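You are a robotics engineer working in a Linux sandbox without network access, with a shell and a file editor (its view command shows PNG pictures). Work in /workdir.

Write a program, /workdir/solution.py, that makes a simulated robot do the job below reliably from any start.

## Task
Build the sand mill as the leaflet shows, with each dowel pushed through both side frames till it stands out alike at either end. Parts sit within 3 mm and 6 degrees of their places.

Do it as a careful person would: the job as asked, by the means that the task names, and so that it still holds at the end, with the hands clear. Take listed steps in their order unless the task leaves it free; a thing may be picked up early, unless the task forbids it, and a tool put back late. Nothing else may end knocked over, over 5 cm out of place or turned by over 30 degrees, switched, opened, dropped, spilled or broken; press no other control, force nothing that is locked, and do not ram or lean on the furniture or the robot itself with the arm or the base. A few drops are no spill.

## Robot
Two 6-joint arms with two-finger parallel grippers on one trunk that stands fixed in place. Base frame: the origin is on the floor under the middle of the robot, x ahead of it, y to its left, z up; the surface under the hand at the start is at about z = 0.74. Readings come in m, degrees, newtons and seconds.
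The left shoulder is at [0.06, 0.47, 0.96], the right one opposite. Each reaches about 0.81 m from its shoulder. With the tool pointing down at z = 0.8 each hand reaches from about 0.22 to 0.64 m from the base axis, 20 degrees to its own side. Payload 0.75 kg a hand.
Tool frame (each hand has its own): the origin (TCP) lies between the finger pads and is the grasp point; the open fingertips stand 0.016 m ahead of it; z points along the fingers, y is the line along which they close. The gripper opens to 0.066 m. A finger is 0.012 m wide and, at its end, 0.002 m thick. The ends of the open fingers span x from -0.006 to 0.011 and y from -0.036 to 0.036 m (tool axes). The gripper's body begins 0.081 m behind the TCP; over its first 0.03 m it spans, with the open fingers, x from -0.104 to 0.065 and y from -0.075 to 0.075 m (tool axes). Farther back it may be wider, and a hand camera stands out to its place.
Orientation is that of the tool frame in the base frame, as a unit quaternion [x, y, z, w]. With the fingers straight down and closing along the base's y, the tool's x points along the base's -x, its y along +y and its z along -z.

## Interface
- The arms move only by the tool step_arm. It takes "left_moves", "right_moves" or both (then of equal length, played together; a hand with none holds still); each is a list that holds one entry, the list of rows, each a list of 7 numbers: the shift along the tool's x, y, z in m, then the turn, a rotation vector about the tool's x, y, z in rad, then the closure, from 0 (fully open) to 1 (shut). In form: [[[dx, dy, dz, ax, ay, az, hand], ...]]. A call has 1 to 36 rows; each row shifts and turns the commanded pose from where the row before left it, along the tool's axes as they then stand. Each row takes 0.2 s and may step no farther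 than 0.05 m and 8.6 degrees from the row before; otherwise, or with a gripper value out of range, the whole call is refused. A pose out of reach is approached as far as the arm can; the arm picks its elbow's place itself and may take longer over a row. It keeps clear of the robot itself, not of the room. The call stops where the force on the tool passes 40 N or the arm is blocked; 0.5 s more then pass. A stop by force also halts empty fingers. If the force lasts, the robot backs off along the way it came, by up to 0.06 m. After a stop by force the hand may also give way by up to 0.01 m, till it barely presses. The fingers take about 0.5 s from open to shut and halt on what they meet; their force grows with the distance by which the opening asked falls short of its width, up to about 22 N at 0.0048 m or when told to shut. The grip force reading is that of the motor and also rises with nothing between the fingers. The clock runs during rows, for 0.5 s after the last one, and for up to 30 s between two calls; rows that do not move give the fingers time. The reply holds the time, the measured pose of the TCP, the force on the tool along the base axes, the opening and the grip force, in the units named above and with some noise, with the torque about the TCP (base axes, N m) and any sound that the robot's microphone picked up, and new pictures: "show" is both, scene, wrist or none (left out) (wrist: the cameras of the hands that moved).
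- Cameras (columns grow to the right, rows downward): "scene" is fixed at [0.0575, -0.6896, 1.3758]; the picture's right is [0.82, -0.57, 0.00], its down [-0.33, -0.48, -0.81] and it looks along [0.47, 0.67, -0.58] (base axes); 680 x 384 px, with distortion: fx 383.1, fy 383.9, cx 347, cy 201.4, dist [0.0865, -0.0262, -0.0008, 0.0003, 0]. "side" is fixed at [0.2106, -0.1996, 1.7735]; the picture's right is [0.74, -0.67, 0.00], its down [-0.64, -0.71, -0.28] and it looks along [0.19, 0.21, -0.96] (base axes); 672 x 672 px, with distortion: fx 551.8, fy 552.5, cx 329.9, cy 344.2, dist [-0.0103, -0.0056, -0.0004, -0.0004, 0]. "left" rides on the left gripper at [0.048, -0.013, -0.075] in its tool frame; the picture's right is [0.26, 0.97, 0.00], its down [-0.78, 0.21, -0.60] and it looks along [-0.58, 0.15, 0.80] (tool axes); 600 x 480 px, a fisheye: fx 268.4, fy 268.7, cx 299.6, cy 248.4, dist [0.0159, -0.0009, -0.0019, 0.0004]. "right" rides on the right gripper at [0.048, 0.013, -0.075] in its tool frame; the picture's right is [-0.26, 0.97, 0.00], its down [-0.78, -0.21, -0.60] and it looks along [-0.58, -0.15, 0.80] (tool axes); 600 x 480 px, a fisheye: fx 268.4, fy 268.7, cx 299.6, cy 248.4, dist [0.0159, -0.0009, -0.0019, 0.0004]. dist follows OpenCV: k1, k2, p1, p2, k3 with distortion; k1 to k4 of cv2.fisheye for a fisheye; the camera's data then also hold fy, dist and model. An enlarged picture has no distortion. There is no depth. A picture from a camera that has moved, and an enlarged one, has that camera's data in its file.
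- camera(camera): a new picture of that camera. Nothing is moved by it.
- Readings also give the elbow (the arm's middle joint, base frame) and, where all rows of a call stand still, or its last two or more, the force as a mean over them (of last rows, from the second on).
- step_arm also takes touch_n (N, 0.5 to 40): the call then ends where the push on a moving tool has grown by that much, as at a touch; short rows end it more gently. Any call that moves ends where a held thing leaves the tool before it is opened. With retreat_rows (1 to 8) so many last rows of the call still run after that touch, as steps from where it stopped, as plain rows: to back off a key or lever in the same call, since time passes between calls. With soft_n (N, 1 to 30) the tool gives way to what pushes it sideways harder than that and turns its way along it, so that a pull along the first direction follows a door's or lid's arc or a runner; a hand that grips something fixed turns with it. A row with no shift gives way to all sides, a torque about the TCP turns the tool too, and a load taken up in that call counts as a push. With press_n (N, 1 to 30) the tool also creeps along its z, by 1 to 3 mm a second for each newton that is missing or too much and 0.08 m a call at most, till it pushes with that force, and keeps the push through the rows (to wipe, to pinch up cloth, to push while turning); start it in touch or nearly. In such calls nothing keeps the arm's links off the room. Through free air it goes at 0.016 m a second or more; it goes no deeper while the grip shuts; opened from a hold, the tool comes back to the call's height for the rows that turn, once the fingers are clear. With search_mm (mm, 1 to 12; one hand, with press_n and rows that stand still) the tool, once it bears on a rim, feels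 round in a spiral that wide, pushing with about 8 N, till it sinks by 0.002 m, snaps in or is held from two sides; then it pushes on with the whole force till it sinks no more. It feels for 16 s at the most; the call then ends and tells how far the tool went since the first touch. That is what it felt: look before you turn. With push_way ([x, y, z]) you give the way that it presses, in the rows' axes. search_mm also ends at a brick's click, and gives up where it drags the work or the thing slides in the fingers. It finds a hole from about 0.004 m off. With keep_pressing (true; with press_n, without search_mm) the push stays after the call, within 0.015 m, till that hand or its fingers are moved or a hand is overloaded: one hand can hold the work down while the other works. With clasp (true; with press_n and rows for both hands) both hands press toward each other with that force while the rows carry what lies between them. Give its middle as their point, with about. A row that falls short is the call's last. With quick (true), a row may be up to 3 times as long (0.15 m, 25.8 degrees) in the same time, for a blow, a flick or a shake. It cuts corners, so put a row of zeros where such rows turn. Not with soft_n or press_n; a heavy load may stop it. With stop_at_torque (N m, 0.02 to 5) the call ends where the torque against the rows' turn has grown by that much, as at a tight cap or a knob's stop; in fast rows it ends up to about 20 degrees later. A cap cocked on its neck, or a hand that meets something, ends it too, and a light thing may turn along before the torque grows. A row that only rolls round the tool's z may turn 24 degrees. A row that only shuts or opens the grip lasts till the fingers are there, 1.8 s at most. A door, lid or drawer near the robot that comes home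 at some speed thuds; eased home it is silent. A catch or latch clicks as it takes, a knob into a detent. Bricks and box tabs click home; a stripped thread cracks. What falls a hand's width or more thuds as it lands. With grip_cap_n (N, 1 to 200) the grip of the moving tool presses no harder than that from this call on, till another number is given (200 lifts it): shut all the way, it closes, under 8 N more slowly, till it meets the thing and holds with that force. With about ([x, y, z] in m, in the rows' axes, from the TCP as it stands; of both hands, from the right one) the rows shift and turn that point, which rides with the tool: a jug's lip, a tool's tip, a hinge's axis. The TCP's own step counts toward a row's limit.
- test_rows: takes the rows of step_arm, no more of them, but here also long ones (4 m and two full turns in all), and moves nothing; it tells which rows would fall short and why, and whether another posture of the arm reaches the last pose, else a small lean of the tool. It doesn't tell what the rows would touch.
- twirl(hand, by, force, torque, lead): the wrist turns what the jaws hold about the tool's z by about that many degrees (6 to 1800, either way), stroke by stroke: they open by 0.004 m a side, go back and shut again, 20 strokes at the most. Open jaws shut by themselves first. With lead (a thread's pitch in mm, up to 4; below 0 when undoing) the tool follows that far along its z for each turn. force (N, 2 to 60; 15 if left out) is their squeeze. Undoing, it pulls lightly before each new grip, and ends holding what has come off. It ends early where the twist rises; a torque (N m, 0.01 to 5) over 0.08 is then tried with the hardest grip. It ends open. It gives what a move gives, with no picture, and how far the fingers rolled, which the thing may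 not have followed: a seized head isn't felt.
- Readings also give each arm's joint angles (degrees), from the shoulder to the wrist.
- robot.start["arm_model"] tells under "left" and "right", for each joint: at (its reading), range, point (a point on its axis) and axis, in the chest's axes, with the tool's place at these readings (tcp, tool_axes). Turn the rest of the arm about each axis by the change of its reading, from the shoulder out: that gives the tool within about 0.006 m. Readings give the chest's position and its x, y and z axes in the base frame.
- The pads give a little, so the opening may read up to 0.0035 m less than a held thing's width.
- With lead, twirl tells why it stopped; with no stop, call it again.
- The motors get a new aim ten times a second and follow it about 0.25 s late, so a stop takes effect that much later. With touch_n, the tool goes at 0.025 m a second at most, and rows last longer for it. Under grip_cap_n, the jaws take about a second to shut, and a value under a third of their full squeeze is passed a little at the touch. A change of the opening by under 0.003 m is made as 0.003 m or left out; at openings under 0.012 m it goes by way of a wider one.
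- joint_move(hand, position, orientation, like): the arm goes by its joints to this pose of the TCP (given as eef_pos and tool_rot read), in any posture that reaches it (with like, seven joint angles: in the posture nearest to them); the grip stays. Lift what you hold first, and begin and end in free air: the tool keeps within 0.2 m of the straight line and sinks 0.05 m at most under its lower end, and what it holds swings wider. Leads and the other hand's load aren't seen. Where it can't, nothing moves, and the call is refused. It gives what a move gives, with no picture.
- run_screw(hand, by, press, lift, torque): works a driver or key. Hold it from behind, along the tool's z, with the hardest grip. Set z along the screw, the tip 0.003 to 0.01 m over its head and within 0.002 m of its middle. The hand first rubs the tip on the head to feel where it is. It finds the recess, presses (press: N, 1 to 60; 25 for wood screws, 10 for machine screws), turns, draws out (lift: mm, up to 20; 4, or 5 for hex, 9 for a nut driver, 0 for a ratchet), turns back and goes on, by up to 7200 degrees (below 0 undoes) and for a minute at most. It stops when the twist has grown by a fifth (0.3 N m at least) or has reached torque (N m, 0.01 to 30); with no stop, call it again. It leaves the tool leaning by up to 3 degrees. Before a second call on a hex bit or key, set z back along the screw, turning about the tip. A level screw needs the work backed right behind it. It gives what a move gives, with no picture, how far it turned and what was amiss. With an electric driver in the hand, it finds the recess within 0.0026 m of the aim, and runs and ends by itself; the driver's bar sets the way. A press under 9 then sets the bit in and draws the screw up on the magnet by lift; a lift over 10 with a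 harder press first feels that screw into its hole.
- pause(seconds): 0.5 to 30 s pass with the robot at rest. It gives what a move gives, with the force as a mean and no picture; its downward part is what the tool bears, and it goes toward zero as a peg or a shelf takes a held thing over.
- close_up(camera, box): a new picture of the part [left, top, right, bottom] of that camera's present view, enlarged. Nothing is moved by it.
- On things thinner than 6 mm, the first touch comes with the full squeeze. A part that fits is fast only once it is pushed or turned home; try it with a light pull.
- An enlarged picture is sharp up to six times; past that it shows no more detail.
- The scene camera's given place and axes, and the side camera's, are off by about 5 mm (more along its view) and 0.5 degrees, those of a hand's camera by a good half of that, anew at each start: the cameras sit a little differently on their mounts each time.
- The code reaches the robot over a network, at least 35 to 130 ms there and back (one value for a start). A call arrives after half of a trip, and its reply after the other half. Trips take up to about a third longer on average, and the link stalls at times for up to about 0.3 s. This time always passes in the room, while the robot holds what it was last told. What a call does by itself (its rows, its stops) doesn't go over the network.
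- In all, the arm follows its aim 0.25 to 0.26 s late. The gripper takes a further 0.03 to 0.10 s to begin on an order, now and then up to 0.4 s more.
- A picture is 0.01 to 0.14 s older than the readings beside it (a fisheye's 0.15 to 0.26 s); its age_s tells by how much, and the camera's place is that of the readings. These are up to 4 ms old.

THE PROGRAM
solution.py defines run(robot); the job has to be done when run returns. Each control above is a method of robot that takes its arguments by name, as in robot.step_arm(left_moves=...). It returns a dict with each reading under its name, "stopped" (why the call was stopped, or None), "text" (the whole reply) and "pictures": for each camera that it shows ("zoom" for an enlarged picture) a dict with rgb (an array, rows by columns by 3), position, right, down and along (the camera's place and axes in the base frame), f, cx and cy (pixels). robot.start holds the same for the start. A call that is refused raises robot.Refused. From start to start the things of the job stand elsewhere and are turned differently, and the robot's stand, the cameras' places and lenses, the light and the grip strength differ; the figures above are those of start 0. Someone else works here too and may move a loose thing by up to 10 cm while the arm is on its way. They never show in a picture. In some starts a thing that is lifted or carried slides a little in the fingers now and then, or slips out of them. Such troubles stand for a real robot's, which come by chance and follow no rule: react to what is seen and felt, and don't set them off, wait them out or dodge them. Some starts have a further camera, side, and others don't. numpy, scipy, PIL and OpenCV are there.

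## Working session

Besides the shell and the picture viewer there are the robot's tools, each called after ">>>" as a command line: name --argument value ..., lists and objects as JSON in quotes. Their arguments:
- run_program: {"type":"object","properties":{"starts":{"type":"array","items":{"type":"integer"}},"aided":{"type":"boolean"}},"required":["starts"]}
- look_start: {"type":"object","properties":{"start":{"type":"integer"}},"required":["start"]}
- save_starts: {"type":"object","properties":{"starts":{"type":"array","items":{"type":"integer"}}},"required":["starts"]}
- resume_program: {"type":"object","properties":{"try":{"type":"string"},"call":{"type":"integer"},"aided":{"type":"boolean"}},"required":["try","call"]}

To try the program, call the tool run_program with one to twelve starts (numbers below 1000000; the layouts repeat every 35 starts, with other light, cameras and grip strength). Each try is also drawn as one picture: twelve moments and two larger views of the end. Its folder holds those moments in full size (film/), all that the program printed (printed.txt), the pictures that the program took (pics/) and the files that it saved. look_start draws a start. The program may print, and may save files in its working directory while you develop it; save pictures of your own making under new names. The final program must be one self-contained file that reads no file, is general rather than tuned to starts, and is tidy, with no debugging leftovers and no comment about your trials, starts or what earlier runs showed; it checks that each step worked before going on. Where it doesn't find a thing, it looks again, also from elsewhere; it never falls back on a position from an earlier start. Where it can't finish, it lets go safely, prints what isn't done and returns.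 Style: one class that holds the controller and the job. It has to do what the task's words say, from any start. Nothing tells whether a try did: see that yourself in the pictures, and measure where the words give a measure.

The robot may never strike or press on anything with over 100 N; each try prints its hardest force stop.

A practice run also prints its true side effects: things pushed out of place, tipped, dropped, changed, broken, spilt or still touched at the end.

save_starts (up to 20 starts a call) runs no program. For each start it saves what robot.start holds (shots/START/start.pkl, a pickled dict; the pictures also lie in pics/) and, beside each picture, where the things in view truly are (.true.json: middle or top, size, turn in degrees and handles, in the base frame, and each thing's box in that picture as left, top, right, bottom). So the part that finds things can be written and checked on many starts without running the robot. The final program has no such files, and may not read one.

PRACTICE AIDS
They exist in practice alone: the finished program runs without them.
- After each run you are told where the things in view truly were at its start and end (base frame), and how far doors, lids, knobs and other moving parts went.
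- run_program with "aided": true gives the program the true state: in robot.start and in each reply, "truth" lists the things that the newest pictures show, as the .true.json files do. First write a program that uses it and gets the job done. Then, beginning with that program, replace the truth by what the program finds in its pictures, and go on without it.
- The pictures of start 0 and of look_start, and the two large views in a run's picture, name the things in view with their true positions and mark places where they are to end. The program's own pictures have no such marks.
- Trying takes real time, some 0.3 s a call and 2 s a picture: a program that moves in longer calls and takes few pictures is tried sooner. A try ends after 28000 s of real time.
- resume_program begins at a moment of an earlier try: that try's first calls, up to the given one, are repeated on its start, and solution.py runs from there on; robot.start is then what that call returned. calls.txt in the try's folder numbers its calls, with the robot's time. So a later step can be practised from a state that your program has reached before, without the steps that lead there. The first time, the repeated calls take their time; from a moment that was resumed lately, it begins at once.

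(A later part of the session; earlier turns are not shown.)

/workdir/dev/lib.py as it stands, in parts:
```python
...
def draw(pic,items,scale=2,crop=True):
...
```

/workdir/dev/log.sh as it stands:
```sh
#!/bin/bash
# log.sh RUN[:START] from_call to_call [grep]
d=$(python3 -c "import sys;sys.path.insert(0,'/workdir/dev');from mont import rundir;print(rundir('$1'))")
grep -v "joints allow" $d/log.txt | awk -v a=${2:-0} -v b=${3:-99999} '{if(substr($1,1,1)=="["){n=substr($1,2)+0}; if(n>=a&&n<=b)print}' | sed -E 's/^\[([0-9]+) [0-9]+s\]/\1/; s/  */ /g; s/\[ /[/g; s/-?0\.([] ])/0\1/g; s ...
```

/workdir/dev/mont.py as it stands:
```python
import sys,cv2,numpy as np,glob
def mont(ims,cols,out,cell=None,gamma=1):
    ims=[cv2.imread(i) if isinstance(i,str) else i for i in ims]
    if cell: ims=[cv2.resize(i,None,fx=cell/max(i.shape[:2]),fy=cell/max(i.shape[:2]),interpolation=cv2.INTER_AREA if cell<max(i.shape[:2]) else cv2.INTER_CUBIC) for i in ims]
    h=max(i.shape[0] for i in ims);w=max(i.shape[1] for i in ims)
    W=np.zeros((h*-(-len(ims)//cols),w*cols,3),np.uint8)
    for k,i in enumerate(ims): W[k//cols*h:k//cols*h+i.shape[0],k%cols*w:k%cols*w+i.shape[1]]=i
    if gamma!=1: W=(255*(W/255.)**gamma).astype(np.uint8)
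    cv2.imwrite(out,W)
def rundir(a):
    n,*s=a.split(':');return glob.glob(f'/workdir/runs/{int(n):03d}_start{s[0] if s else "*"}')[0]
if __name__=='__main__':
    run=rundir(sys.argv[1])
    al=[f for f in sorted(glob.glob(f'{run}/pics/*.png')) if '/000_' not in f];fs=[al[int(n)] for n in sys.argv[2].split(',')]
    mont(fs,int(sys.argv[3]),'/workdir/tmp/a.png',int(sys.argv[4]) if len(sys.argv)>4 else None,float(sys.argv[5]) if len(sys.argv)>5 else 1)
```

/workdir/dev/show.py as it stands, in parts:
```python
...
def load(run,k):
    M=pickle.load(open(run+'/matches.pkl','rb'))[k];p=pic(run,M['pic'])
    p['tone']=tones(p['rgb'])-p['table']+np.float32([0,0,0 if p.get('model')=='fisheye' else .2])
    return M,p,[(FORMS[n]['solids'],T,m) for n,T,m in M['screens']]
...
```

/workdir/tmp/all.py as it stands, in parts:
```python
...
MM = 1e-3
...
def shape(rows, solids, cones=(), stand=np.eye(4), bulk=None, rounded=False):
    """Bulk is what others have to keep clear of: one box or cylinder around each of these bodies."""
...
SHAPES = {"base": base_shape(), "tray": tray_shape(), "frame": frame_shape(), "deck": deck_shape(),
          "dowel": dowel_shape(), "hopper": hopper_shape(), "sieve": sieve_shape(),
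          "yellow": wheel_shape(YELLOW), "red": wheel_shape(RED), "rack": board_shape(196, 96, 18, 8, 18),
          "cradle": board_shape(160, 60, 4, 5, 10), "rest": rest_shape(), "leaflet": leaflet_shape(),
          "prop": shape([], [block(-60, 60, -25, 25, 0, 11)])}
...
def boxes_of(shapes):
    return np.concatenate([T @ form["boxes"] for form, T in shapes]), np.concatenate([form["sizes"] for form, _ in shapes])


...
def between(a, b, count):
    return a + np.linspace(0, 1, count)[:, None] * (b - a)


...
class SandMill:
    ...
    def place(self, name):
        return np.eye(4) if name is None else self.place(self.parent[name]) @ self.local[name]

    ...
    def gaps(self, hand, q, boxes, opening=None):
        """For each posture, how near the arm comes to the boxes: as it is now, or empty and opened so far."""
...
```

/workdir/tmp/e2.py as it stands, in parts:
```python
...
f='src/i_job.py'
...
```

```bash
cd /workdir && W=150 dev/log.sh 041:55 575 665 | grep -vE ' (base): ' | grep -vE ' m[0-9]+ p[0-9]+ [lr]z? (base|frame)' | head -70; cat dev/show.py | head -40
```

```text
575 m721 p227 lz dowel 3 0.77/0.56 n47 s3 [-0.2 0 0 0.1 0 0.1]
575 lined up 3.01 ((3.04), (81.76))
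577 m725 p228 r dowel 3 0.94/0.93 n65 s0 [0 -0.1 -0.1 0.1 0 0 ]
578 m729 p229 rz dowel 3: None
579 m733 p230 l dowel 3 0.81/0.68 n101 s0 [0.1 0.1 -0.2 -0.3 0 -0.1]
580 m737 p231 lz dowel 3 0.74/0.53 n48 s2 [-0.2 0 0 0.2 0 0.1]
580 lined up 1.60 ((1.37), (81.47))
581 advance 11.0 -> 10.7 aside 1.1 [2.9, -1.1, -2.3]
582 advance 10.7 -> 10.7 aside 0.3 [-2.2, 1.1, -0.3]
583 advance 7.7 -> 7.4 aside 2.0 [-2.3, 2.2, 1.4]
584 advance 7.5 -> 8.1 aside 1.1 [0.5, 0.2, -1.3]
585 advance 8.1 -> 8.1 aside 0.7 [3.0, -1.9, -1.3]
585 creep right [0.44 -0.56 -0.12]
586 advance 5.1 -> 6.0 aside 0.7 [-2.4, 2.1, 0.3]
587 advance 3.0 -> 4.4 aside 1.0 [-2.3, 1.7, 0.3]
588 advance 1.4 -> 3.8 aside 1.7 [-3.6, 1.7, 1.7]
589 advance -1.2 -> 1.4 aside 2.3 [-2.2, 3.7, 1.8]
589 creep right [0.3 0.77 -0.01]
590 advance 0.0 -> 1.2 aside 1.2 [-0.7, 0.7, -2.3]
591 advance -2.0 -> 1.0 aside 1.4 [-2.2, 2.5, 0.5]
592 m741 p232 r dowel 3 0.94/0.93 n59 s0 [-0.4 0.2 -0.4 -0.7 0 0.2]
593 m745 p233 l dowel 3 0.76/0.55 n92 s1 [0 -0.1 0 -0.2 0 0.1]
593 ENTERED 0.38 73.00
593 push_home left
594 m749 p234 r red 0.69/0.54 n80 s0 [-0.1 0 0.1 -0.1 0.1 -0.1]
601 centred 0.95 [0.2 0 0 ] [-0.38 1.04 0.55]
607 feed r0.0 [2.6 -72.1 3.1 -0.6 -0.1 0 ] [-3.9, 4.0, 1.7] [0.6, -0.4, -0.3]
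608 m753 p235 r dowel 3 0.94/0.93 n65 s2 [-0.8 0.1 -1.1 -1.7 0 1.2]
609 m757 p236 l dowel 3 0.75/0.52 n92 s0 [-0.1 -0.1 0.3 0.2 0 0.2]
609 FED 0 end 20.8 [0.9 -72.5 1.8 -2. 1.1] [-0.2 -2.3 -1.5] [0 -0.3] [416.8 -61.5 -13.5]
609 creep right [0.82 0.56 -0.41]
611 m761 p237 r dowel 3 0.94/0.92 n63 s1 [0.6 0 0.5 0.6 0 -1. ]
612 m765 p238 l dowel 3 0.79/0.57 n93 s0 [0.2 0 -0.4 -0.6 0 -0.2]
613 m769 p239 r red 0.67/0.50 n80 s0 [-0.2 0 0 -0.1 0.3 -0.1]
617 centred 0.8 [0 0 0.1] [-0.68 0.43 0.31]
624 feed r0.0 [-0.2 -71.3 1.2 -1.8 -0.2 0.1] [-0.2, 0.5, -0.8] [-0.8, -2.3, -1.4]
624 creep right [-0.12 -0.61 -0.5 ]
625 feed r0.0 [0.9 -70.9 3. -1.7 -0.2 -0.1] [-3.0, 3.5, 2.9] [-1.0, -1.2, -0.9]
626 m773 p240 r dowel 3 0.95/0.93 n65 s0 [-0.2 -0.1 -0.3 -0.2 0 0.3]
627 m777 p241 l dowel 3 0.78/0.61 n93 s0 [-0.2 0 0.3 0.2 0 0.2]
627 FED 1 end 20.0 [0.4 -73.2 1.6 -1.8 0.4] [-0.6 -3. -1.3] [0 -1.2] [416.6 -61.3 -13.5]
627 creep right [0.59 0.41 0.14]
629 m781 p242 r dowel 3 0.93/0.74 n63 s1 [0.1 0 -0.1 0.2 0 -0.4]
630 m785 p243 l dowel 3 0.75/0.54 n93 s0 [0.2 0 -0.3 -0.5 0 -0.2]
631 m789 p244 r red 0.74/0.60 n80 s0 [-0.1 0 0.1 0 0.1 0 ]
632 centred 0.65 [0.1 0.1 0.3] [-0.62 0.14 -0.24]
633 creep right [-0.63 -0.06 1.88]
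639 feed r1.2 [0.5 -71.1 2.3 -2.2 0 0 ] [-2.9, 2.4, 1.7] [0.5, 0.0, -1.4]
640 feed r1.2 [2. -70.1 3.4 -1.8 -0.1 0.1] [-3.6, 3.5, 0.8] [1.1, -1.2, 0.0]
641 m793 p245 r dowel 3 0.95/0.94 n66 s1 [-0.3 -0.2 -0.3 -0.6 0 0.9]
642 m797 p246 l dowel 3 0.76/0.52 n92 s0 [-0.2 -0.1 0.4 0.5 0 0.3]
642 FED 2 end 20.2 [0.9 -73. 2.2 -2.1 1.1] [-1.3 -2.5 1.4] [-0.2 -1.1] [416.7 -61.4 -13.5]
642 creep right [0.59 0.37 -0.11]
644 m801 p247 r dowel 3 0.95/0.94 n69 s1 [0.5 0.1 0.5 0.5 0 -0.7]
645 m805 p248 l dowel 3 0.76/0.55 n92 s1 [0.3 0.1 -0.7 -0.8 0 -0.4]
646 m809 p249 r red 0.70/0.53 n80 s0 [0 0 0.1 0 0 0 ]
647 creep left [-0.23 0.33 -0.7 ]
656 creep left [0.69 -0.42 0.09]
657 centred 1.1 [-0.1 0 0.3] [-1.22 -0.02 0.06]
661 feed r1.8 [2. -70.9 3.5 -2.8 0 0.1] [-3.9, 3.6, 1.5] [1.4, 1.1, 0.1]
662 m813 p250 r dowel 3 0.95/0.93 n69 s0 [-0.5 0 -0.4 -0.4 0 0.4]
663 m817 p251 l dowel 3 0.75/0.57 n91 s1 [-0.4 0 0.9 1.1 0 0.6]
663 FED 3 end 21.0 [0.9 -72.1 1.9 -2.1 1.1] [-2.1 -1.7 -0.8] [-0.4 -0.3] [416.7 -61.7 -13.5]
665 m821 p252 r dowel 3 0.95/0.93 n67 s1 [0.5 0 0 0.1 0 -0.9]
"""show.py RUN[:START] m1,m2,.. cols [cell]: overlays of logged matches (guess yellow, fit magenta) -> tmp/a.png"""
import sys
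exec(open('/workdir/dev/lib.py').read())
from mont import rundir
FORMS=dict(SHAPES,f1=FINGERS[1],f2=FINGERS[-1],pl=PALMS['left'],pr=PALMS['right'],link=LINK)
def pic(run,n):
    fs=sorted((f for f in glob.glob(run+'/pics/*.png') if '/000_' not in f),key=lambda f:int(f.split('/')[-1].split('_')[0]))
    p=pickle.load(open(run+'/pics.pkl','rb'))[n];p['rgb']=cv2.imread(fs[n-1])[:,:,::-1].copy();return p
def load(run,k):
    M=pickle.load(open(run+'/matches.pkl','rb'))[k];p=pic(run,M['pic'])
    p['tone']=tones(p['rgb'])-p['table']+np.float32([0,0,0 if p.get('model')=='fisheye' else .2])
    return M,p,[(FORMS[n]['solids'],T,m) for n,T,m in M['screens']]
if __name__=='__main__':
    run=rundir(sys.argv[1]);ims=[]
    for k in sys.argv[2].split(','):
        M,p,scr=load(run,int(k.strip('gwr')));T=M['guess'] if 'g' in k or M['pose'] is None else M['pose']
        im=draw(p,[] if 'r' in k else [(SHAPES[M['kind']],T,scr)],2,'w' not in k).copy();cv2.putText(im,k,(5,25),0,.9,(0,255,0),2);ims.append(im)
    mont(ims,int(sys.argv[3]),'/workdir/tmp/a.png',int(sys.argv[4]) if len(sys.argv)>4 else 600,.8)
```

```bash
cd /workdir && export OMP_NUM_THREADS=1 OPENBLAS_NUM_THREADS=1 && python3 dev/show.py 041:55 753,757,753r,757r 2 560
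```

```text
(no output)
```

View /workdir/tmp/a.png

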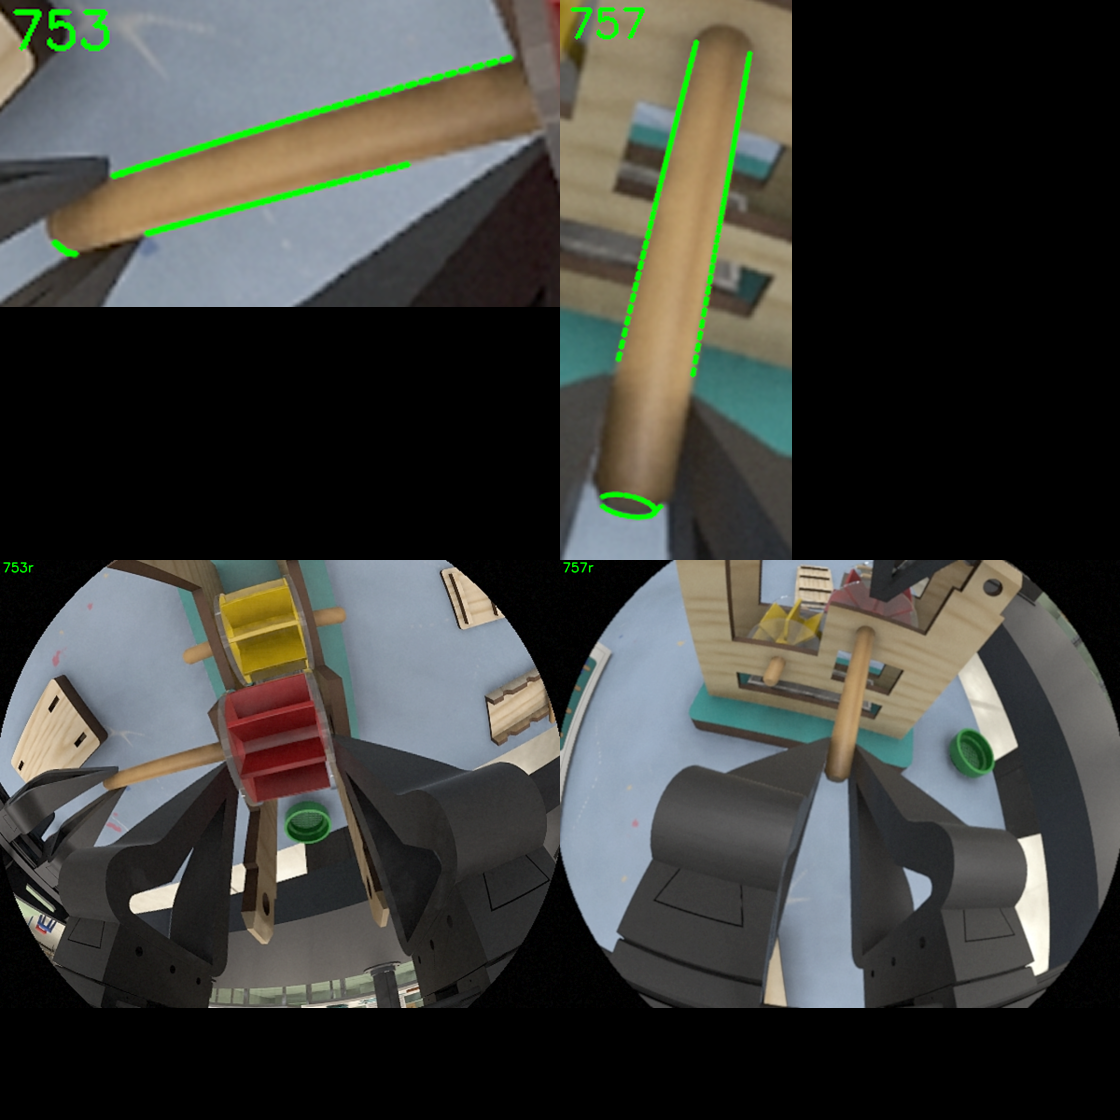

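```bash
cd /workdir
W=150 dev/log.sh 041:55 1 2200 'SETBACK|FOUND|TEXT|^[0-9]+ (pick|grip|hand_over|put_aside|lay_down|find) ' | sed -n '14,200p' | grep -vE 'frame|yellow|red|tray' | head -50; W=150 dev/log.sh 041:58 770 925 'SETBACK|TRUTH|braced|^[0-9]+ (pick|grip|hand_over|put_aside|lay_down|find|nudge|brace) |nudge left' | head -50
```

```text
22 FOUND leaflet [660.3 49.2 757.7 -1.4 3.4 1.2] 12.6
28 pick right base 2
28 grip right base 2
200 pick right dowel 4 6
200 grip right dowel 4 6
211 hand_over right
215 grip left dowel 4 0
479 pick right dowel 3 6
479 grip right dowel 3 6
490 hand_over right
492 grip left dowel 3 0
734 SETBACK ("the dowel 3 doesn't go through",) ['assemble', 'g', 'g', 'axle', 'g', 'push_home', 'feed']
755 put_aside dowel 3
755 lay_down left
761 find dowel 3
766 FOUND dowel 3 [622.3 462.4 750 0.4 0.3 74.2] 8.1
782 find base
830 FOUND base [400.4 -29.9 758. 0 0 -10.5] 2.3
922 pick left dowel 3 15
922 grip left dowel 3 15
933 hand_over left
936 grip right dowel 3 0
948 hand_over right
950 grip left dowel 3 0
989 put_aside dowel 3
989 hand_over left
992 grip right dowel 3 23
1071 pick right dowel 3 23
1071 grip right dowel 3 23
1087 hand_over right
1089 grip left dowel 3 0
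1303 pick right deck 4
1303 grip right deck 4
1343 pick right dowel 2 0
1343 grip right dowel 2 0
1454 pick right dowel 1 6
1454 grip right dowel 1 6
1465 hand_over right
1467 grip left dowel 1 0
1599 pick left hopper 3
1599 grip left hopper 3
1641 pick right sieve 1
1642 grip right sieve 1
773 put_aside dowel 3
773 hand_over left
776 grip right dowel 3 24
809 TRUTH frame [0 -25. 78.] t0 frame [0 30 78.] t3 wheel [-24. 2. 53.] dowel [-24. 5. 54.]
809 brace right
817 braced [-1. -0.7 1.2 0 -0.2 0.1] lean [(-0.0), (3.2)]
822 TRUTH frame [0 -30 78.] t3 frame [0 25. 78.] t0 wheel [-24. 0 53.] dowel [-24. 2. 54.]
822 brace right
830 braced [-0.7 0.5 0.8 0.2 0 0 ] lean [(-3.0), (0.1)]
840 TRUTH frame [0 -25. 78.] t0 frame [0 29. 78.] t3 wheel [-24. 2. 53.] dowel [-24. 5. 54.]
840 brace right
848 braced [-0.2 -1.8 0.3 0.1 -0.2 0 ] lean [(0.4), (3.3)]
853 TRUTH frame [0 -29. 78.] t2 frame [0 25. 78.] t0 wheel [-24. 0 53.] dowel [-24. 3. 54.]
853 brace right
861 braced [1. 1. 0.8 0.1 0 -0.1] lean [(-2.5), (-0.1)]
866 TRUTH frame [0 -25. 78.] t0 frame [0 28. 78.] t2 wheel [-24. 2. 53.] dowel [-23. 4. 54.]
866 brace right
875 braced [0.4 0.2 0.6 0 0 -0.1] lean [(-0.0), (2.2)]
880 TRUTH frame [0 -29. 78.] t2 frame [0 25. 78.] t0 wheel [-24. 0 53.] dowel [-24. 3. 54.]
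880 brace right
888 braced [1.6 0.4 0.7 0.2 0 0 ] lean [(-2.0), (0.1)]
897 TRUTH frame [0 -25. 78.] t0 frame [0 28. 78.] t2 wheel [-24. 2. 53.] dowel [-23. 4. 54.]
897 brace right
906 braced [0.8 -0.7 1. 0.1 0.1 -0.1] lean [(0.0), (1.9)]
911 TRUTH frame [1. -27. 78.] t2 frame [0 25. 78.] t0 wheel [-24. 0 53.] dowel [-24. 3. 54.]
911 brace right
919 braced [-0.3 0.9 0.4 0.1 0 -0.1] lean [(-1.7), (-0.1)]
921 SETBACK ("the mill doesn't come straight",) ['g', 'g', 'recover', 'g', 'settle']
```

```bash
cd /workdir && W=130 dev/log.sh 041:55 1340 1356 | head -30; W=130 dev/log.sh 041:55 1453 1464 | head -16;  W=130 dev/log.sh 041:55 478 488 | head -12; W=130 dev/log.sh 041:55 0 30 'FOUND dowel'; echo; W=130 dev/log.sh 040:52 296 312 | head -20
```

```text
1340 m1435 p497 r base 0.75/0.65 n19 s0 [0 0.2 0 0 0 0 ]
1340 m1436 p497 r deck 0.91/0.74 n171 s1 [0.4 0.1 0 0 -0.1 0 ]
1340 vague [('deck', (0.4))]
1340 settle
1340 examine frame 1 frame 2 dowel 4 dowel 3 deck
1341 m1437 p498 l base 0.92/0.69 n58 s0 [0 0 0 -0.1 0 0 ]
1341 m1438 p498 l frame 1 0.81/0.71 n376 s0 [0.1 0 0.1 0 0 0 ]
1341 m1439 p498 l frame 2 0.55/0.41 n106 s1 [0 -0.1 -0.2 0 0 0 ]
1341 m1440 p498 l dowel 4 0.70/0.59 n46 s2 [-0.1 0.1 0.1 -0.2 0 0 ]
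1341 m1441 p498 l dowel 3 0.67/0.48 n55 s1 [-0.1 -0.6 0 0 0.1 0 ]
1341 m1442 p498 l deck 0.88/0.77 n169 s0 [-0.1 -0.1 0 0 0 0 ]
1342 m1443 p499 r base 0.77/0.66 n18 s0 [-0.1 -0.1 0 0 0 0 ]
1342 m1444 p499 r frame 1 0.45/0.23 n56 s0 [0 -0.1 -0.1 0 0 0 ]
1342 m1445 p499 r frame 2 0.63/0.50 n100 s1 [0.1 0.1 -0.1 0.1 0 0 ]
1342 m1446 p499 r dowel 4 0.73/0.25 n21 s1 [0 0.1 -0.3 0.1 -0.1 0 ]
1342 m1447 p499 r dowel 3 0.91/0.84 n36 s1 [-0.2 0.2 -0.1 0 0 0 ]
1342 m1448 p499 r deck 0.91/0.75 n175 s1 [0.1 0 -0.2 0 0 0 ]
1342 vague [('frame 1', (0.43)), ('frame 2', (0.39)), ('dowel 4', (0.23)), ('dowel 3', (0.25)), ('deck', (0.33))]
1342 STATUS deck [-0.7 -0.8 140.4] frame 1 [-0.1 24.9 0.2] lean 0.2 frame 2 [-0.1 -25.2 0 ] lean 0.1 yellow [23.7 1.4 54.2] dowel 
1343 TRUTH frame [0 -25. 78.] t0 frame [-1. 24. 78.] t0 wheel [24. -2. 53.] wheel [-26. -2. 93.] dowel [24. -1. 54.] dowel [-26. 0
1343 SAVED 1343_seat
1343 pin dowel 2 low pin
1343 empty_hands
1343 clear_site
1343 fetch dowel 2
1343 pick right dowel 2 0
1343 grip right dowel 2 0
1347 m1449 p501 r dowel 2 0.78/0.72 n127 s3 [-0.9 0 -0.2 0.2 0 0.4]
1348 m1450 p502 rz dowel 2 0.87/0.79 n129 s4 [0.3 -0.3 0 -0.1 0 0.1]
1351 m1451 p503 r dowel 2 0.79/0.74 n126 s1 [-0.3 0 0 0 0 0.1]
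1453 m1645 p547 r base 0.67/0.67 n18 s1 [0.3 0.1 0.1 0 0 0 ]
1453 m1646 p547 r frame 1 0.40/0.37 n82 s4 [0.2 0.2 0.2 0 -0.1 0.2]
1453 m1647 p547 r frame 2 0.83/0.69 n323 s2 [0 0 0.2 0 -0.1 0.1]
1453 m1648 p547 r dowel 4: None
1453 m1649 p547 r dowel 3 0.80/0.71 n36 s1 [-0.3 -0.1 -0.1 0 0 0 ]
1453 m1650 p547 r deck 0.92/0.85 n206 s0 [0 -0.2 0.1 0 0 0 ]
1453 m1651 p547 r dowel 2 WIDE 0.90/0.78 n69 s0 [0.4 0.9 -0.6 0.4 0 0.2]
1453 vague [('frame 1', (0.38)), ('frame 2', (0.4)), ('dowel 4', (0.3)), ('dowel 3', (0.25)), ('deck', (0.31)), ('dowel 2', (0.48)
1453 STATUS deck [-0.2 -0.9 140.5] frame 1 [-0.2 24.9 0.2] lean 0.2 frame 2 [-0.1 -25.2 0.1] lean 0.1 yellow [23.7 1.5 54.2] dowel
1454 TRUTH frame [0 -25. 78.] t0 frame [-1. 24. 78.] t0 wheel [24. -2. 53.] wheel [-26. -2. 93.] dowel [24. -1. 54.] dowel [-26. 0
1454 SAVED 1454_pin
1454 pin dowel 1 high pin
1454 empty_hands
1454 clear_site
1454 fetch dowel 1
1454 pick right dowel 1 6
479 m619 p190 r base 0.54/0.48 n143 s1 [-0.5 -0.5 -0.2 -0.1 0.1 -0.1]
479 m620 p190 r hopper 0.85/0.74 n27 s1 [-0.5 0.1 0.3 0 0 0 ]
479 m621 p190 r sieve 0.58/0.57 n95 s1 [0 -0.3 -0.3 0 0 0 ]
479 m622 p190 r red 0.81/0.66 n102 s16 [-0.3 1.2 0.5 0 0 0.1]
479 clear_site
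479 fetch dowel 3
479 pick right dowel 3 6
479 grip right dowel 3 6
482 m623 p191 r dowel 3 0.87/0.86 n118 s2 [-0.5 -0.5 0.4 -0.2 0 0.1]
483 m624 p192 rz dowel 3 0.89/0.88 n118 s5 [0.2 -0.2 0.7 -0.1 0 0 ]
486 m625 p193 r dowel 3 0.86/0.85 n116 s3 [-0.4 0.4 -0.1 0.1 0 0 ]
487 trim right [-1.3 -0.3 -21.6 -0.1 -0.2 0 ] -> [-0.4 1. 0.6 0 -0.2 0.2]
22 FOUND dowel 1 [280.6 -415.8 755.1 0 0 95. ] 4.9
22 FOUND dowel 2 [277.7 -370.9 755.6 0 0 94.5] 5.8
22 FOUND dowel 3 [274.1 -326.8 755.3 0.1 0.1 94.9] 4.9
22 FOUND dowel 4 [270.5 -282.6 755.6 0 0 94.8] 5.8

297 check_hold right
298 m275 p111 r yellow 0.84/0.76 n171 s0 [0.1 0 0 0.1 0.1 0.2]
300 let_go right
303 m276 p112 r yellow 0.77/0.73 n204 s8 [-4.2 1.9 1.6 -2. -10.1 -6. ]
304 m277 p113 rz yellow 0.61/0.44 n204 s5 [0 -0.5 0.2 -0.2 0 -0.1]
304 fetch dowel 4
304 pick left dowel 4 14
304 grip left dowel 4 14
305 creep right [-0.63 0.4 -0.6 ]
306 creep right [-0.83 0.11 -0.21]
308 m278 p114 l dowel 4 0.68/0.63 n117 s1 [0.8 0 -0.1 0 0 0.1]
309 m279 p115 lz dowel 4 0.86/0.85 n118 s2 [-0.1 0.2 0.2 0 0 -0.1]
309 creep right [0.72 0.21 0.03]
312 m280 p116 l dowel 4 0.78/0.72 n105 s1 [0.3 0.1 -0.1 0.1 0 0 ]
```

```bash
cd /workdir && export OMP_NUM_THREADS=1 OPENBLAS_NUM_THREADS=1; W=130 dev/log.sh 041:55 1352 1362 | head -14; W=130 dev/log.sh 041:55 1455 1470 | head -22; python3 dev/show.py 041:55 1451w,1452rw,1653rw,1655rw,1656rw,1657rw 3 400
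```

```text
1352 trim right [0.7 0.1 -20.3 0.2 0.2 0.3] -> [-0.1 -0.3 -0.3 0.2 0.1 -0.1]
1353 -> right tcp [326.39 -360.94 759.29] open 8.6 F [0.7, 0.3, 0.4] grip 33.3
1354 check_hold right 2 3
1355 m1452 p504 r dowel 2 0.93/0.81 n102 s8 [-4.1 1. 5.6 6.9 0 5.2]
1357 check_hold right
1358 m1453 p505 r dowel 2 0.94/0.74 n103 s0 [0 0.1 -0.2 0 0 0.3]
1358 brace left deck
1360 creep right [0.73 0.39 -0.11]
1362 m1454 p506 l base 0.64/0.33 n45 s0 [0 -0.1 0 0 0 0 ]
1362 m1455 p506 l frame 1 0.61/0.41 n151 s1 [0 -0.1 0.1 0 -0.1 0 ]
1362 m1456 p506 l frame 2 0.62/0.44 n125 s0 [0 0 0.1 0 -0.1 0 ]
1362 m1457 p506 l deck 0.79/0.58 n206 s1 [0.1 0 -0.3 0 0 0 ]
1455 creep left [-0.23 -0.19 -2.96]
1457 m1652 p549 r dowel 1 WIDE 0.89/0.89 n117 s16 [-11.9 -4.7 0 -0.2 0 17. ]
1458 m1653 p550 rz dowel 1 0.89/0.89 n118 s5 [0.2 -0.3 0.6 -0.1 0 0 ]
1461 m1654 p551 r dowel 1 0.90/0.90 n115 s1 [0 0.3 -0.2 -0.1 0 0 ]
1462 trim right [-0.7 -0.1 -20.7 0.1 -0.1 0.1] -> [0.1 -0.4 -0.1 0.2 -0.1 0.3]
1463 -> right tcp [300.95 -417.06 765.9 ] open 8.6 F [0.5, 0.1, 1.2] grip 33.0
1464 check_hold right 2 3
1465 m1655 p552 r dowel 1 0.93/0.91 n76 s0 [0.1 0 0.3 0.4 0 0.3]
1465 hand_over right
1466 check_hold right
1467 m1656 p553 r dowel 1 0.93/0.77 n76 s0 [0 0 0 -0.2 0 -0.1]
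1467 grip left dowel 1 0
1469 creep right [0.52 -0.5 -0.28]
```

View /workdir/tmp/a.png

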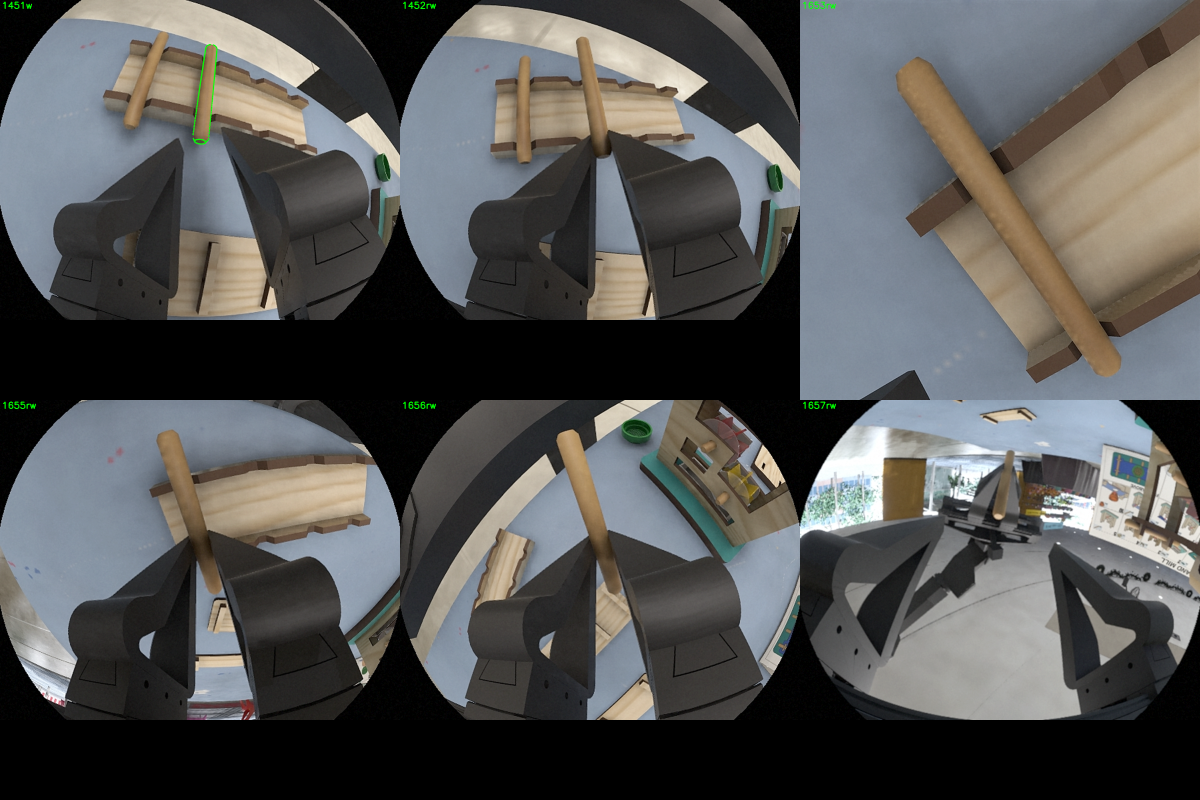

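```bash
cd /workdir && export OMP_NUM_THREADS=1 OPENBLAS_NUM_THREADS=1; W=130 dev/log.sh 040:52 312 345 | grep -v creep | head -30; for d in runs/04[01]_*; do grep -A12 -E '\] pick (left|right) dowel' $d/log.txt | grep -E 'pick|check_hold|dowel [0-9]: ' | awk -v d=${d: -2} '/pick/{h=$NF;c=0} /check_hold/{c=1;next} c==1&&/dowel/{print d,"hold",h,$0;c=0}' ; done | sed -E 's/\[[0-9]+ [0-9]+s\] +//; s/ +/ /g' | cut -c1-110 | awk '{printf "%s h%s",$1,$3; for(i=1;i<=NF;i++) if($i~/^\[/){for(j=i;j<=NF;j++)printf " %s",$j; break}; printf " | "} NR%3==0{print ""}'
```

```text
312 m280 p116 l dowel 4 0.78/0.72 n105 s1 [0.3 0.1 -0.1 0.1 0 0 ]
316 trim left [-0.4 -1.2 -19.6 -0.1 0.1 0.1] -> [0.2 -1.2 0.1 0.3 0 0 ]
317 -> left tcp [325.45 -128.22 762.25] open 8.5 F [-0.3, 0.3, 0.8] grip 31.6
318 check_hold left 2 3
319 m281 p117 l dowel 4 0.94/0.90 n76 s0 [0.4 0.2 0.6 -0.6 0 -1.1]
319 hand_over left
319 step_aside right
322 check_hold left
323 m282 p118 l dowel 4 0.93/0.91 n76 s0 [-0.4 0.1 0.4 0.2 0 0.4]
323 grip right dowel 4 0
326 m283 p119 r dowel 4 0.90/0.79 n108 s2 [-0.3 0.5 -0.9 0 0 0.1]
327 m284 p120 rz dowel 4 0.88/0.79 n109 s6 [-0.4 0.6 0.4 -0.3 0 0 ]
330 m285 p121 r dowel 4 0.91/0.83 n105 s0 [0.1 -0.1 -0.2 0 0 0 ]
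334 trim right [1.2 -0.5 -18.7 -0.1 0.2 0.3] -> [0.6 1.4 0.7 0 0.2 0 ]
335 -> right tcp [449.56 -110.34 818.19] open 8.8 F [-2.4, -0.7, -0.2] grip 31.4
337 check_hold right 2 4
338 m286 p122 r dowel 4 0.91/0.74 n87 s0 [-0.5 -0.4 0.6 -0.3 0 0.2]
339 check_hold right
340 m287 p123 r dowel 4 0.94/0.86 n88 s0 [0.1 0.1 0 -0.1 0 0 ]
340 fetch yellow
340 pick left yellow 0
340 step_aside right
342 grip left yellow 0
344 short left [8.05 1.76 6.18] [-51.8 43.91 69.3 10.02 38.95 -24.68]
47 h6 [-0.1 0.1 0. -0.1 0. -0. ] | 48 h6 [ 0. -0.9 0.6 0.7 -0. -0.3] | 49 h13 [-0.8 -0. 0.6 -1.4 -0. -0.8] | 
51 h6 [-0.1 0.3 0.4 0.2 -0. -0.1] | 51 h6 [ 0.1 -0.2 -0.1 0. -0. 0.2] | 51 h6 [ 0.1 -0.2 0. 0. -0. -0. ] | 
51 h6 [-0. 0.7 0.2 0.4 0. 0.6] | 53 h6 [ 0.2 0.3 -0.5 -0.6 0. -0.2] | 54 h6 [ 0.1 -0.2 0.4 -0.5 0. -0.4] | 
54 h6 [ 0.1 0.3 -0.1 -0.8 0. -0. ] | 54 h6 [ 0.1 0.2 0.3 0.2 0. -0.1] | 54 h6 [ 0.1 -0.1 0.1 -0.1 -0. -0.1] | 
55 h6 [0.5 1.1 0.2 0.4 0. 0.2] | 55 h6 [0.2 0.4 0.3 0.3 0. 0.5] | 55 h15 [ 0.3 0.5 -0.2 -0.4 -0. -0.2] | 
55 h23 [-0.1 -0.5 0. -0.4 -0.1 -0.5] | 55 h0 [-4.1 1. 5.6 6.9 0. 5.2] | 55 h0 [-0. 0.1 -0.2 0. 0. 0.3] | 
55 h6 [0.1 0. 0.3 0.4 0. 0.3] | 56 h6 [ 0. 0.2 0.2 0.1 -0. 0.1] | 56 h0 [-4.6 0.7 6. 7.1 0. 5.2] | 
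56 h6 [-0.1 0.1 0.2 0.8 -0. -0. ] | 56 h6 [-0.1 0.1 0.7 1.4 0. -0.1] | 57 h6 [0.3 0.5 0.6 0.8 0. 0.1] | 
57 h16 [ 0.5 0. -0. 0.5 0. -0.2] | 57 h26 [ 0.3 0.5 0.5 1.1 0.1 -0.2] | 57 h6 [ 0.1 0.1 -0.2 -0.5 0. 0.1] | 
57 h6 [ 0.2 0.4 0.1 -0.1 -0. 0.2] | 57 h6 [ 0.2 0. -0. -0.2 -0. 0.2] | 58 h6 [ 0.3 0.4 0.7 0.3 -0. -0.1] | 
58 h6 [-0.1 0.4 0.5 0.8 0. -0.2] | 58 h23 [ 1. 0.9 -0.5 -0.5 -0. -0.7] | 58 h23 [-0.8 0.9 0.5 0.3 -0.1 0.2] | 
58 h6 [ 0. -0.1 0.2 0.2 0. -0.2] | 58 h6 [ 0. 0.2 0.2 0.1 0. -0.1] | 
```

```bash
cd /workdir && export OMP_NUM_THREADS=1 OPENBLAS_NUM_THREADS=1; W=130 dev/log.sh 040:52 340 360 | grep -v creep | head -20; W=130 dev/log.sh 040:52 270 300 | grep -v creep | grep -vE ' m[0-9]' | head -20; python3 dev/show.py 040:52 278rw,281rw,288rw,291rw,276rw,274rw 3 400
```

```text
340 m287 p123 r dowel 4 0.94/0.86 n88 s0 [0.1 0.1 0 -0.1 0 0 ]
340 fetch yellow
340 pick left yellow 0
340 step_aside right
342 grip left yellow 0
344 short left [8.05 1.76 6.18] [-51.8 43.91 69.3 10.02 38.95 -24.68]
347 m288 p124 l yellow 0.81/0.66 n79 s2 [0.4 0.6 -0.5 0.1 -0.1 -0.1]
348 m289 p125 lz yellow 0.91/0.71 n87 s6 [0.3 -0.3 0 0 -0.4 0.1]
351 m290 p126 l yellow 0.83/0.73 n86 s3 [-0.1 0.4 -0.3 0 0.1 -0.1]
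354 trim left [0.7 1.2 -19.8 -0.2 0.2 0.2] -> [-0.1 0.6 0.5 -0.1 0.2 0 ]
355 -> left tcp [484.26 -20.22 797.38] open 39.3 F [1.4, -2.2, 0.7] grip 31.6
356 check_hold left 2 3
357 m291 p127 l yellow 0.80/0.66 n93 s1 [0.3 0.3 0.7 0.4 0.6 -1.4]
360 check_hold right
273 check_seat frame 2
273 examine frame 2
275 vague [('frame 2', (0.44))]
275 settle
275 examine frame 1 frame 2
277 vague [('frame 1', (0.43)), ('frame 2', (0.38))]
277 STATUS frame 1 [-0.1 -24.9 0.1] lean -0.0 frame 2 [0 25. 0] lean 0.1 tray [-0.2 0.2 -12.1]
278 TRUTH frame [0 -25. 78.] t0 frame [0 25. 78.] t0
278 SAVED 278_seat
278 axle dowel 4 low axle yellow
278 take_up dowel 4 yellow
278 empty_hands
278 review
278 step_aside right
281 step_aside left
284 clear_site
284 put_aside yellow left
284 move yellow
284 fetch yellow
284 pick right yellow 5
```

View /workdir/tmp/a.png

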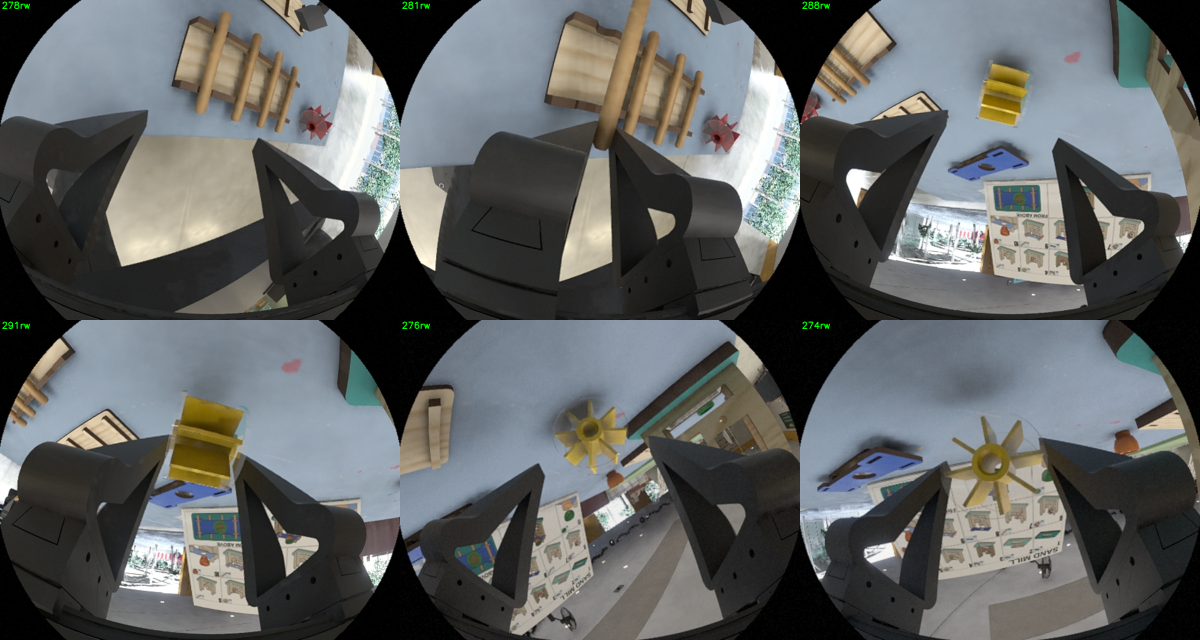

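```bash
cd /workdir && export OMP_NUM_THREADS=1 OPENBLAS_NUM_THREADS=1; ls runs/040_start52/film | head -20; python3 - <<'E'
import glob,cv2,numpy as np
fs=sorted(glob.glob('runs/040_start52/film/*'))
ims=[cv2.imread(f) for f in fs[:12]]
print([ (f.split('/')[-1],i.shape) for f,i in zip(fs,ims)][:2])
ims=[cv2.resize(i,(400,int(400*i.shape[0]/i.shape[1]))) for i in ims]
h=min(i.shape[0] for i in ims)
cv2.imwrite('tmp/a.png',np.vstack([np.hstack([i[:h] for i in ims[k:k+3]]) for k in range(0,12,3)]))
E
```

```text
00_0s.png
01_75s.png
02_134s.png
03_234s.png
04_350s.png
05_526s.png
06_764s.png
07_937s.png
08_1144s.png
09_1386s.png
10_1601s.png
11_1852s.png
[('00_0s.png', (400, 640, 3)), ('01_75s.png', (400, 640, 3))]
```

View /workdir/tmp/a.png

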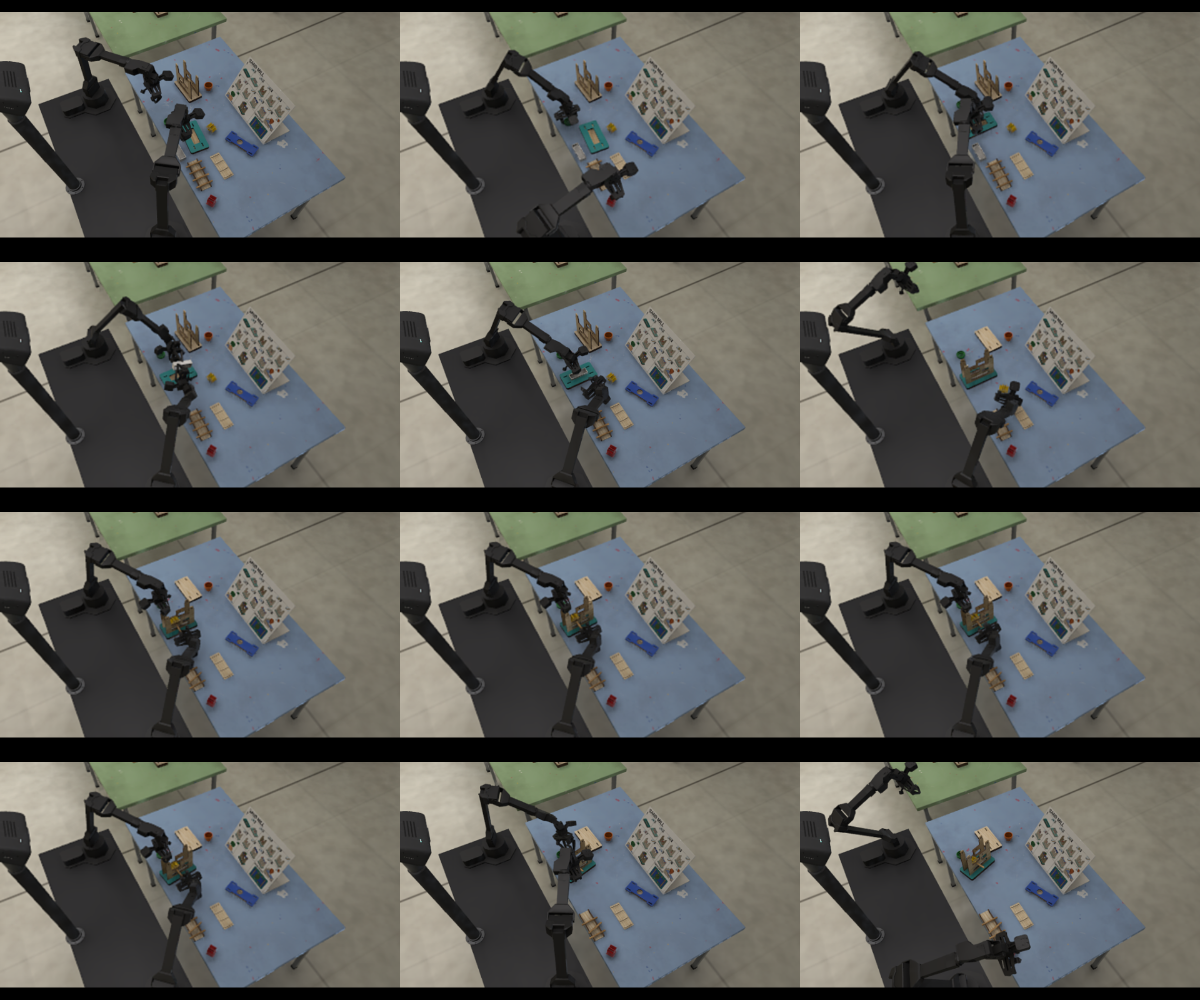

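```bash
cd /workdir && export OMP_NUM_THREADS=1 OPENBLAS_NUM_THREADS=1; cat > dev/over.py <<'E'
"""over.py RUN:START m1,m2 cols cell kinds: draws the believed poses of other things (screens) of those kinds"""
import sys
sys.path.insert(0,'/workdir/dev')
from show import *
run=rundir(sys.argv[1]);ims=[]
for k in sys.argv[2].split(','):
    M,p,scr=load(run,int(k))
    im=draw(p,[(SHAPES[n],T,[]) for n,T,m in M['screens'] if n in sys.argv[5].split(',')],2,False).copy();cv2.putText(im,k,(5,25),0,.9,(0,255,0),2);ims.append(im)
mont(ims,int(sys.argv[3]),'/workdir/tmp/a.png',int(sys.argv[4]),.8)
E
W=100 dev/log.sh 040:52 360 420 ' m[0-9]+ p[0-9]+ r ' | awk '{print $1,$2,$3,$5}' | awk '!s[$3]++' | tr '\n' ';' ; python3 dev/over.py 040:52 281,288,292,294,300,310 3 400 dowel
```

```text
361 m292 p128 dowel;368 m297 p131 base;377 m305 p133 base;390 m328 p139 base;395 m343 p143 base;400 m358 p147 base;405 m373 p151 base;419 m385 p154 base;
```

View /workdir/tmp/a.png

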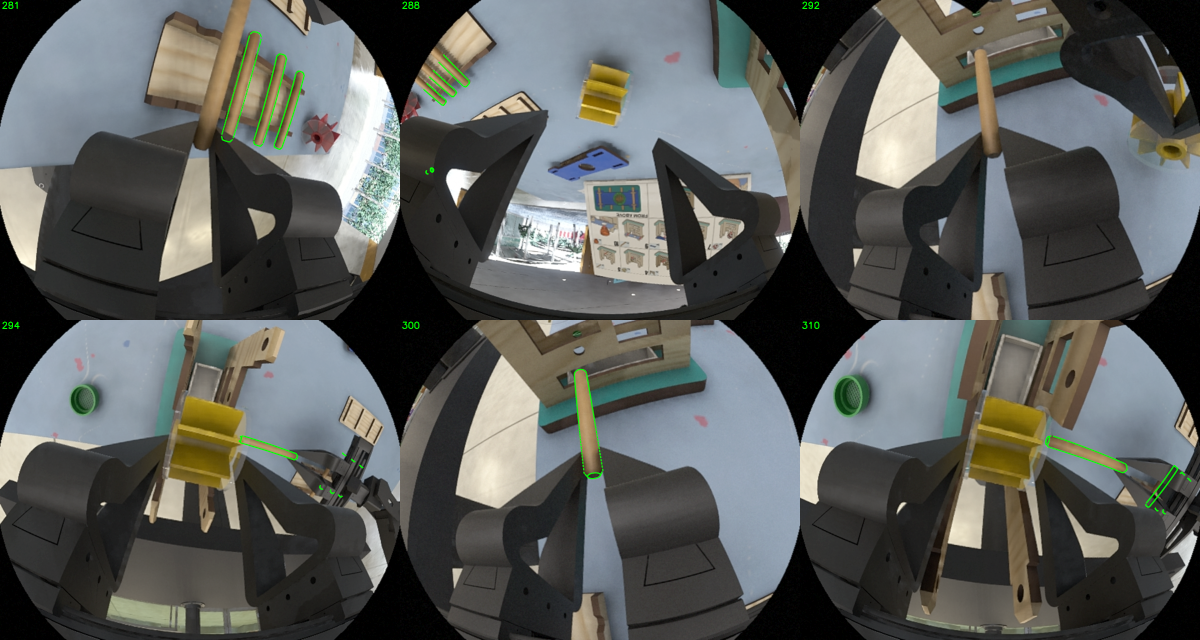

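```bash
cd /workdir && export OMP_NUM_THREADS=1 OPENBLAS_NUM_THREADS=1; cat > dev/near.py <<'E'
"""near.py RUN:START state kinds [mm]: calls at which a hand came near those things (as known in that state)"""
import sys,os
exec(open('/workdir/dev/lib.py').read())
from mont import rundir
run=rundir(sys.argv[1]);d,n,tag=pickle.load(open(glob.glob(run+f'/state_*{sys.argv[2]}*.pkl')[0],'rb'))
m=SandMill.__new__(SandMill);m.__dict__.update(d);kinds=sys.argv[3].split(',');lim=float(sys.argv[4]) if len(sys.argv)>4 else 12
boxes=boxes_of([(SHAPES[k],m.place(n_)) for n_,k in m.kind.items() if (k in kinds or n_ in kinds) and m.parent[n_] is None])
out=[]
for s in pickle.load(open(run+'/servo.pkl','rb')):
    if s['n']<n: continue
    q=between(s['q0'],s['q1'],6) if len(s['aims'])<7 else np.vstack([s['aims']+(s['q1']-s['aims'][-1]),s['q1']])
    g=m.gaps(s['hand'],q,boxes,20)/MM
    if g.min()<lim: out.append(f"{s['n']}{s['hand'][0]}{s['by'][0]}:{g.min():.0f}")
print(' '.join(out[:150]))
E
python3 dev/near.py 040:52 278_seat 'rest,dowel 1,dowel 2,dowel 3' 14; grep -n '"rest"' src/b_shapes.py | head; W=130 dev/log.sh 040:52 340 1400 'short' | head
```

```text
311ll:10 313lt:1 314lt:1 315lt:0 316lt:0 317ls:1 318ll:2 359rg:-4 360rg:-5
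221:          "cradle": board_shape(160, 60, 4, 5, 10), "rest": rest_shape(), "leaflet": leaflet_shape(),
344 short left [8.05 1.76 6.18] [-51.8 43.91 69.3 10.02 38.95 -24.68]
```

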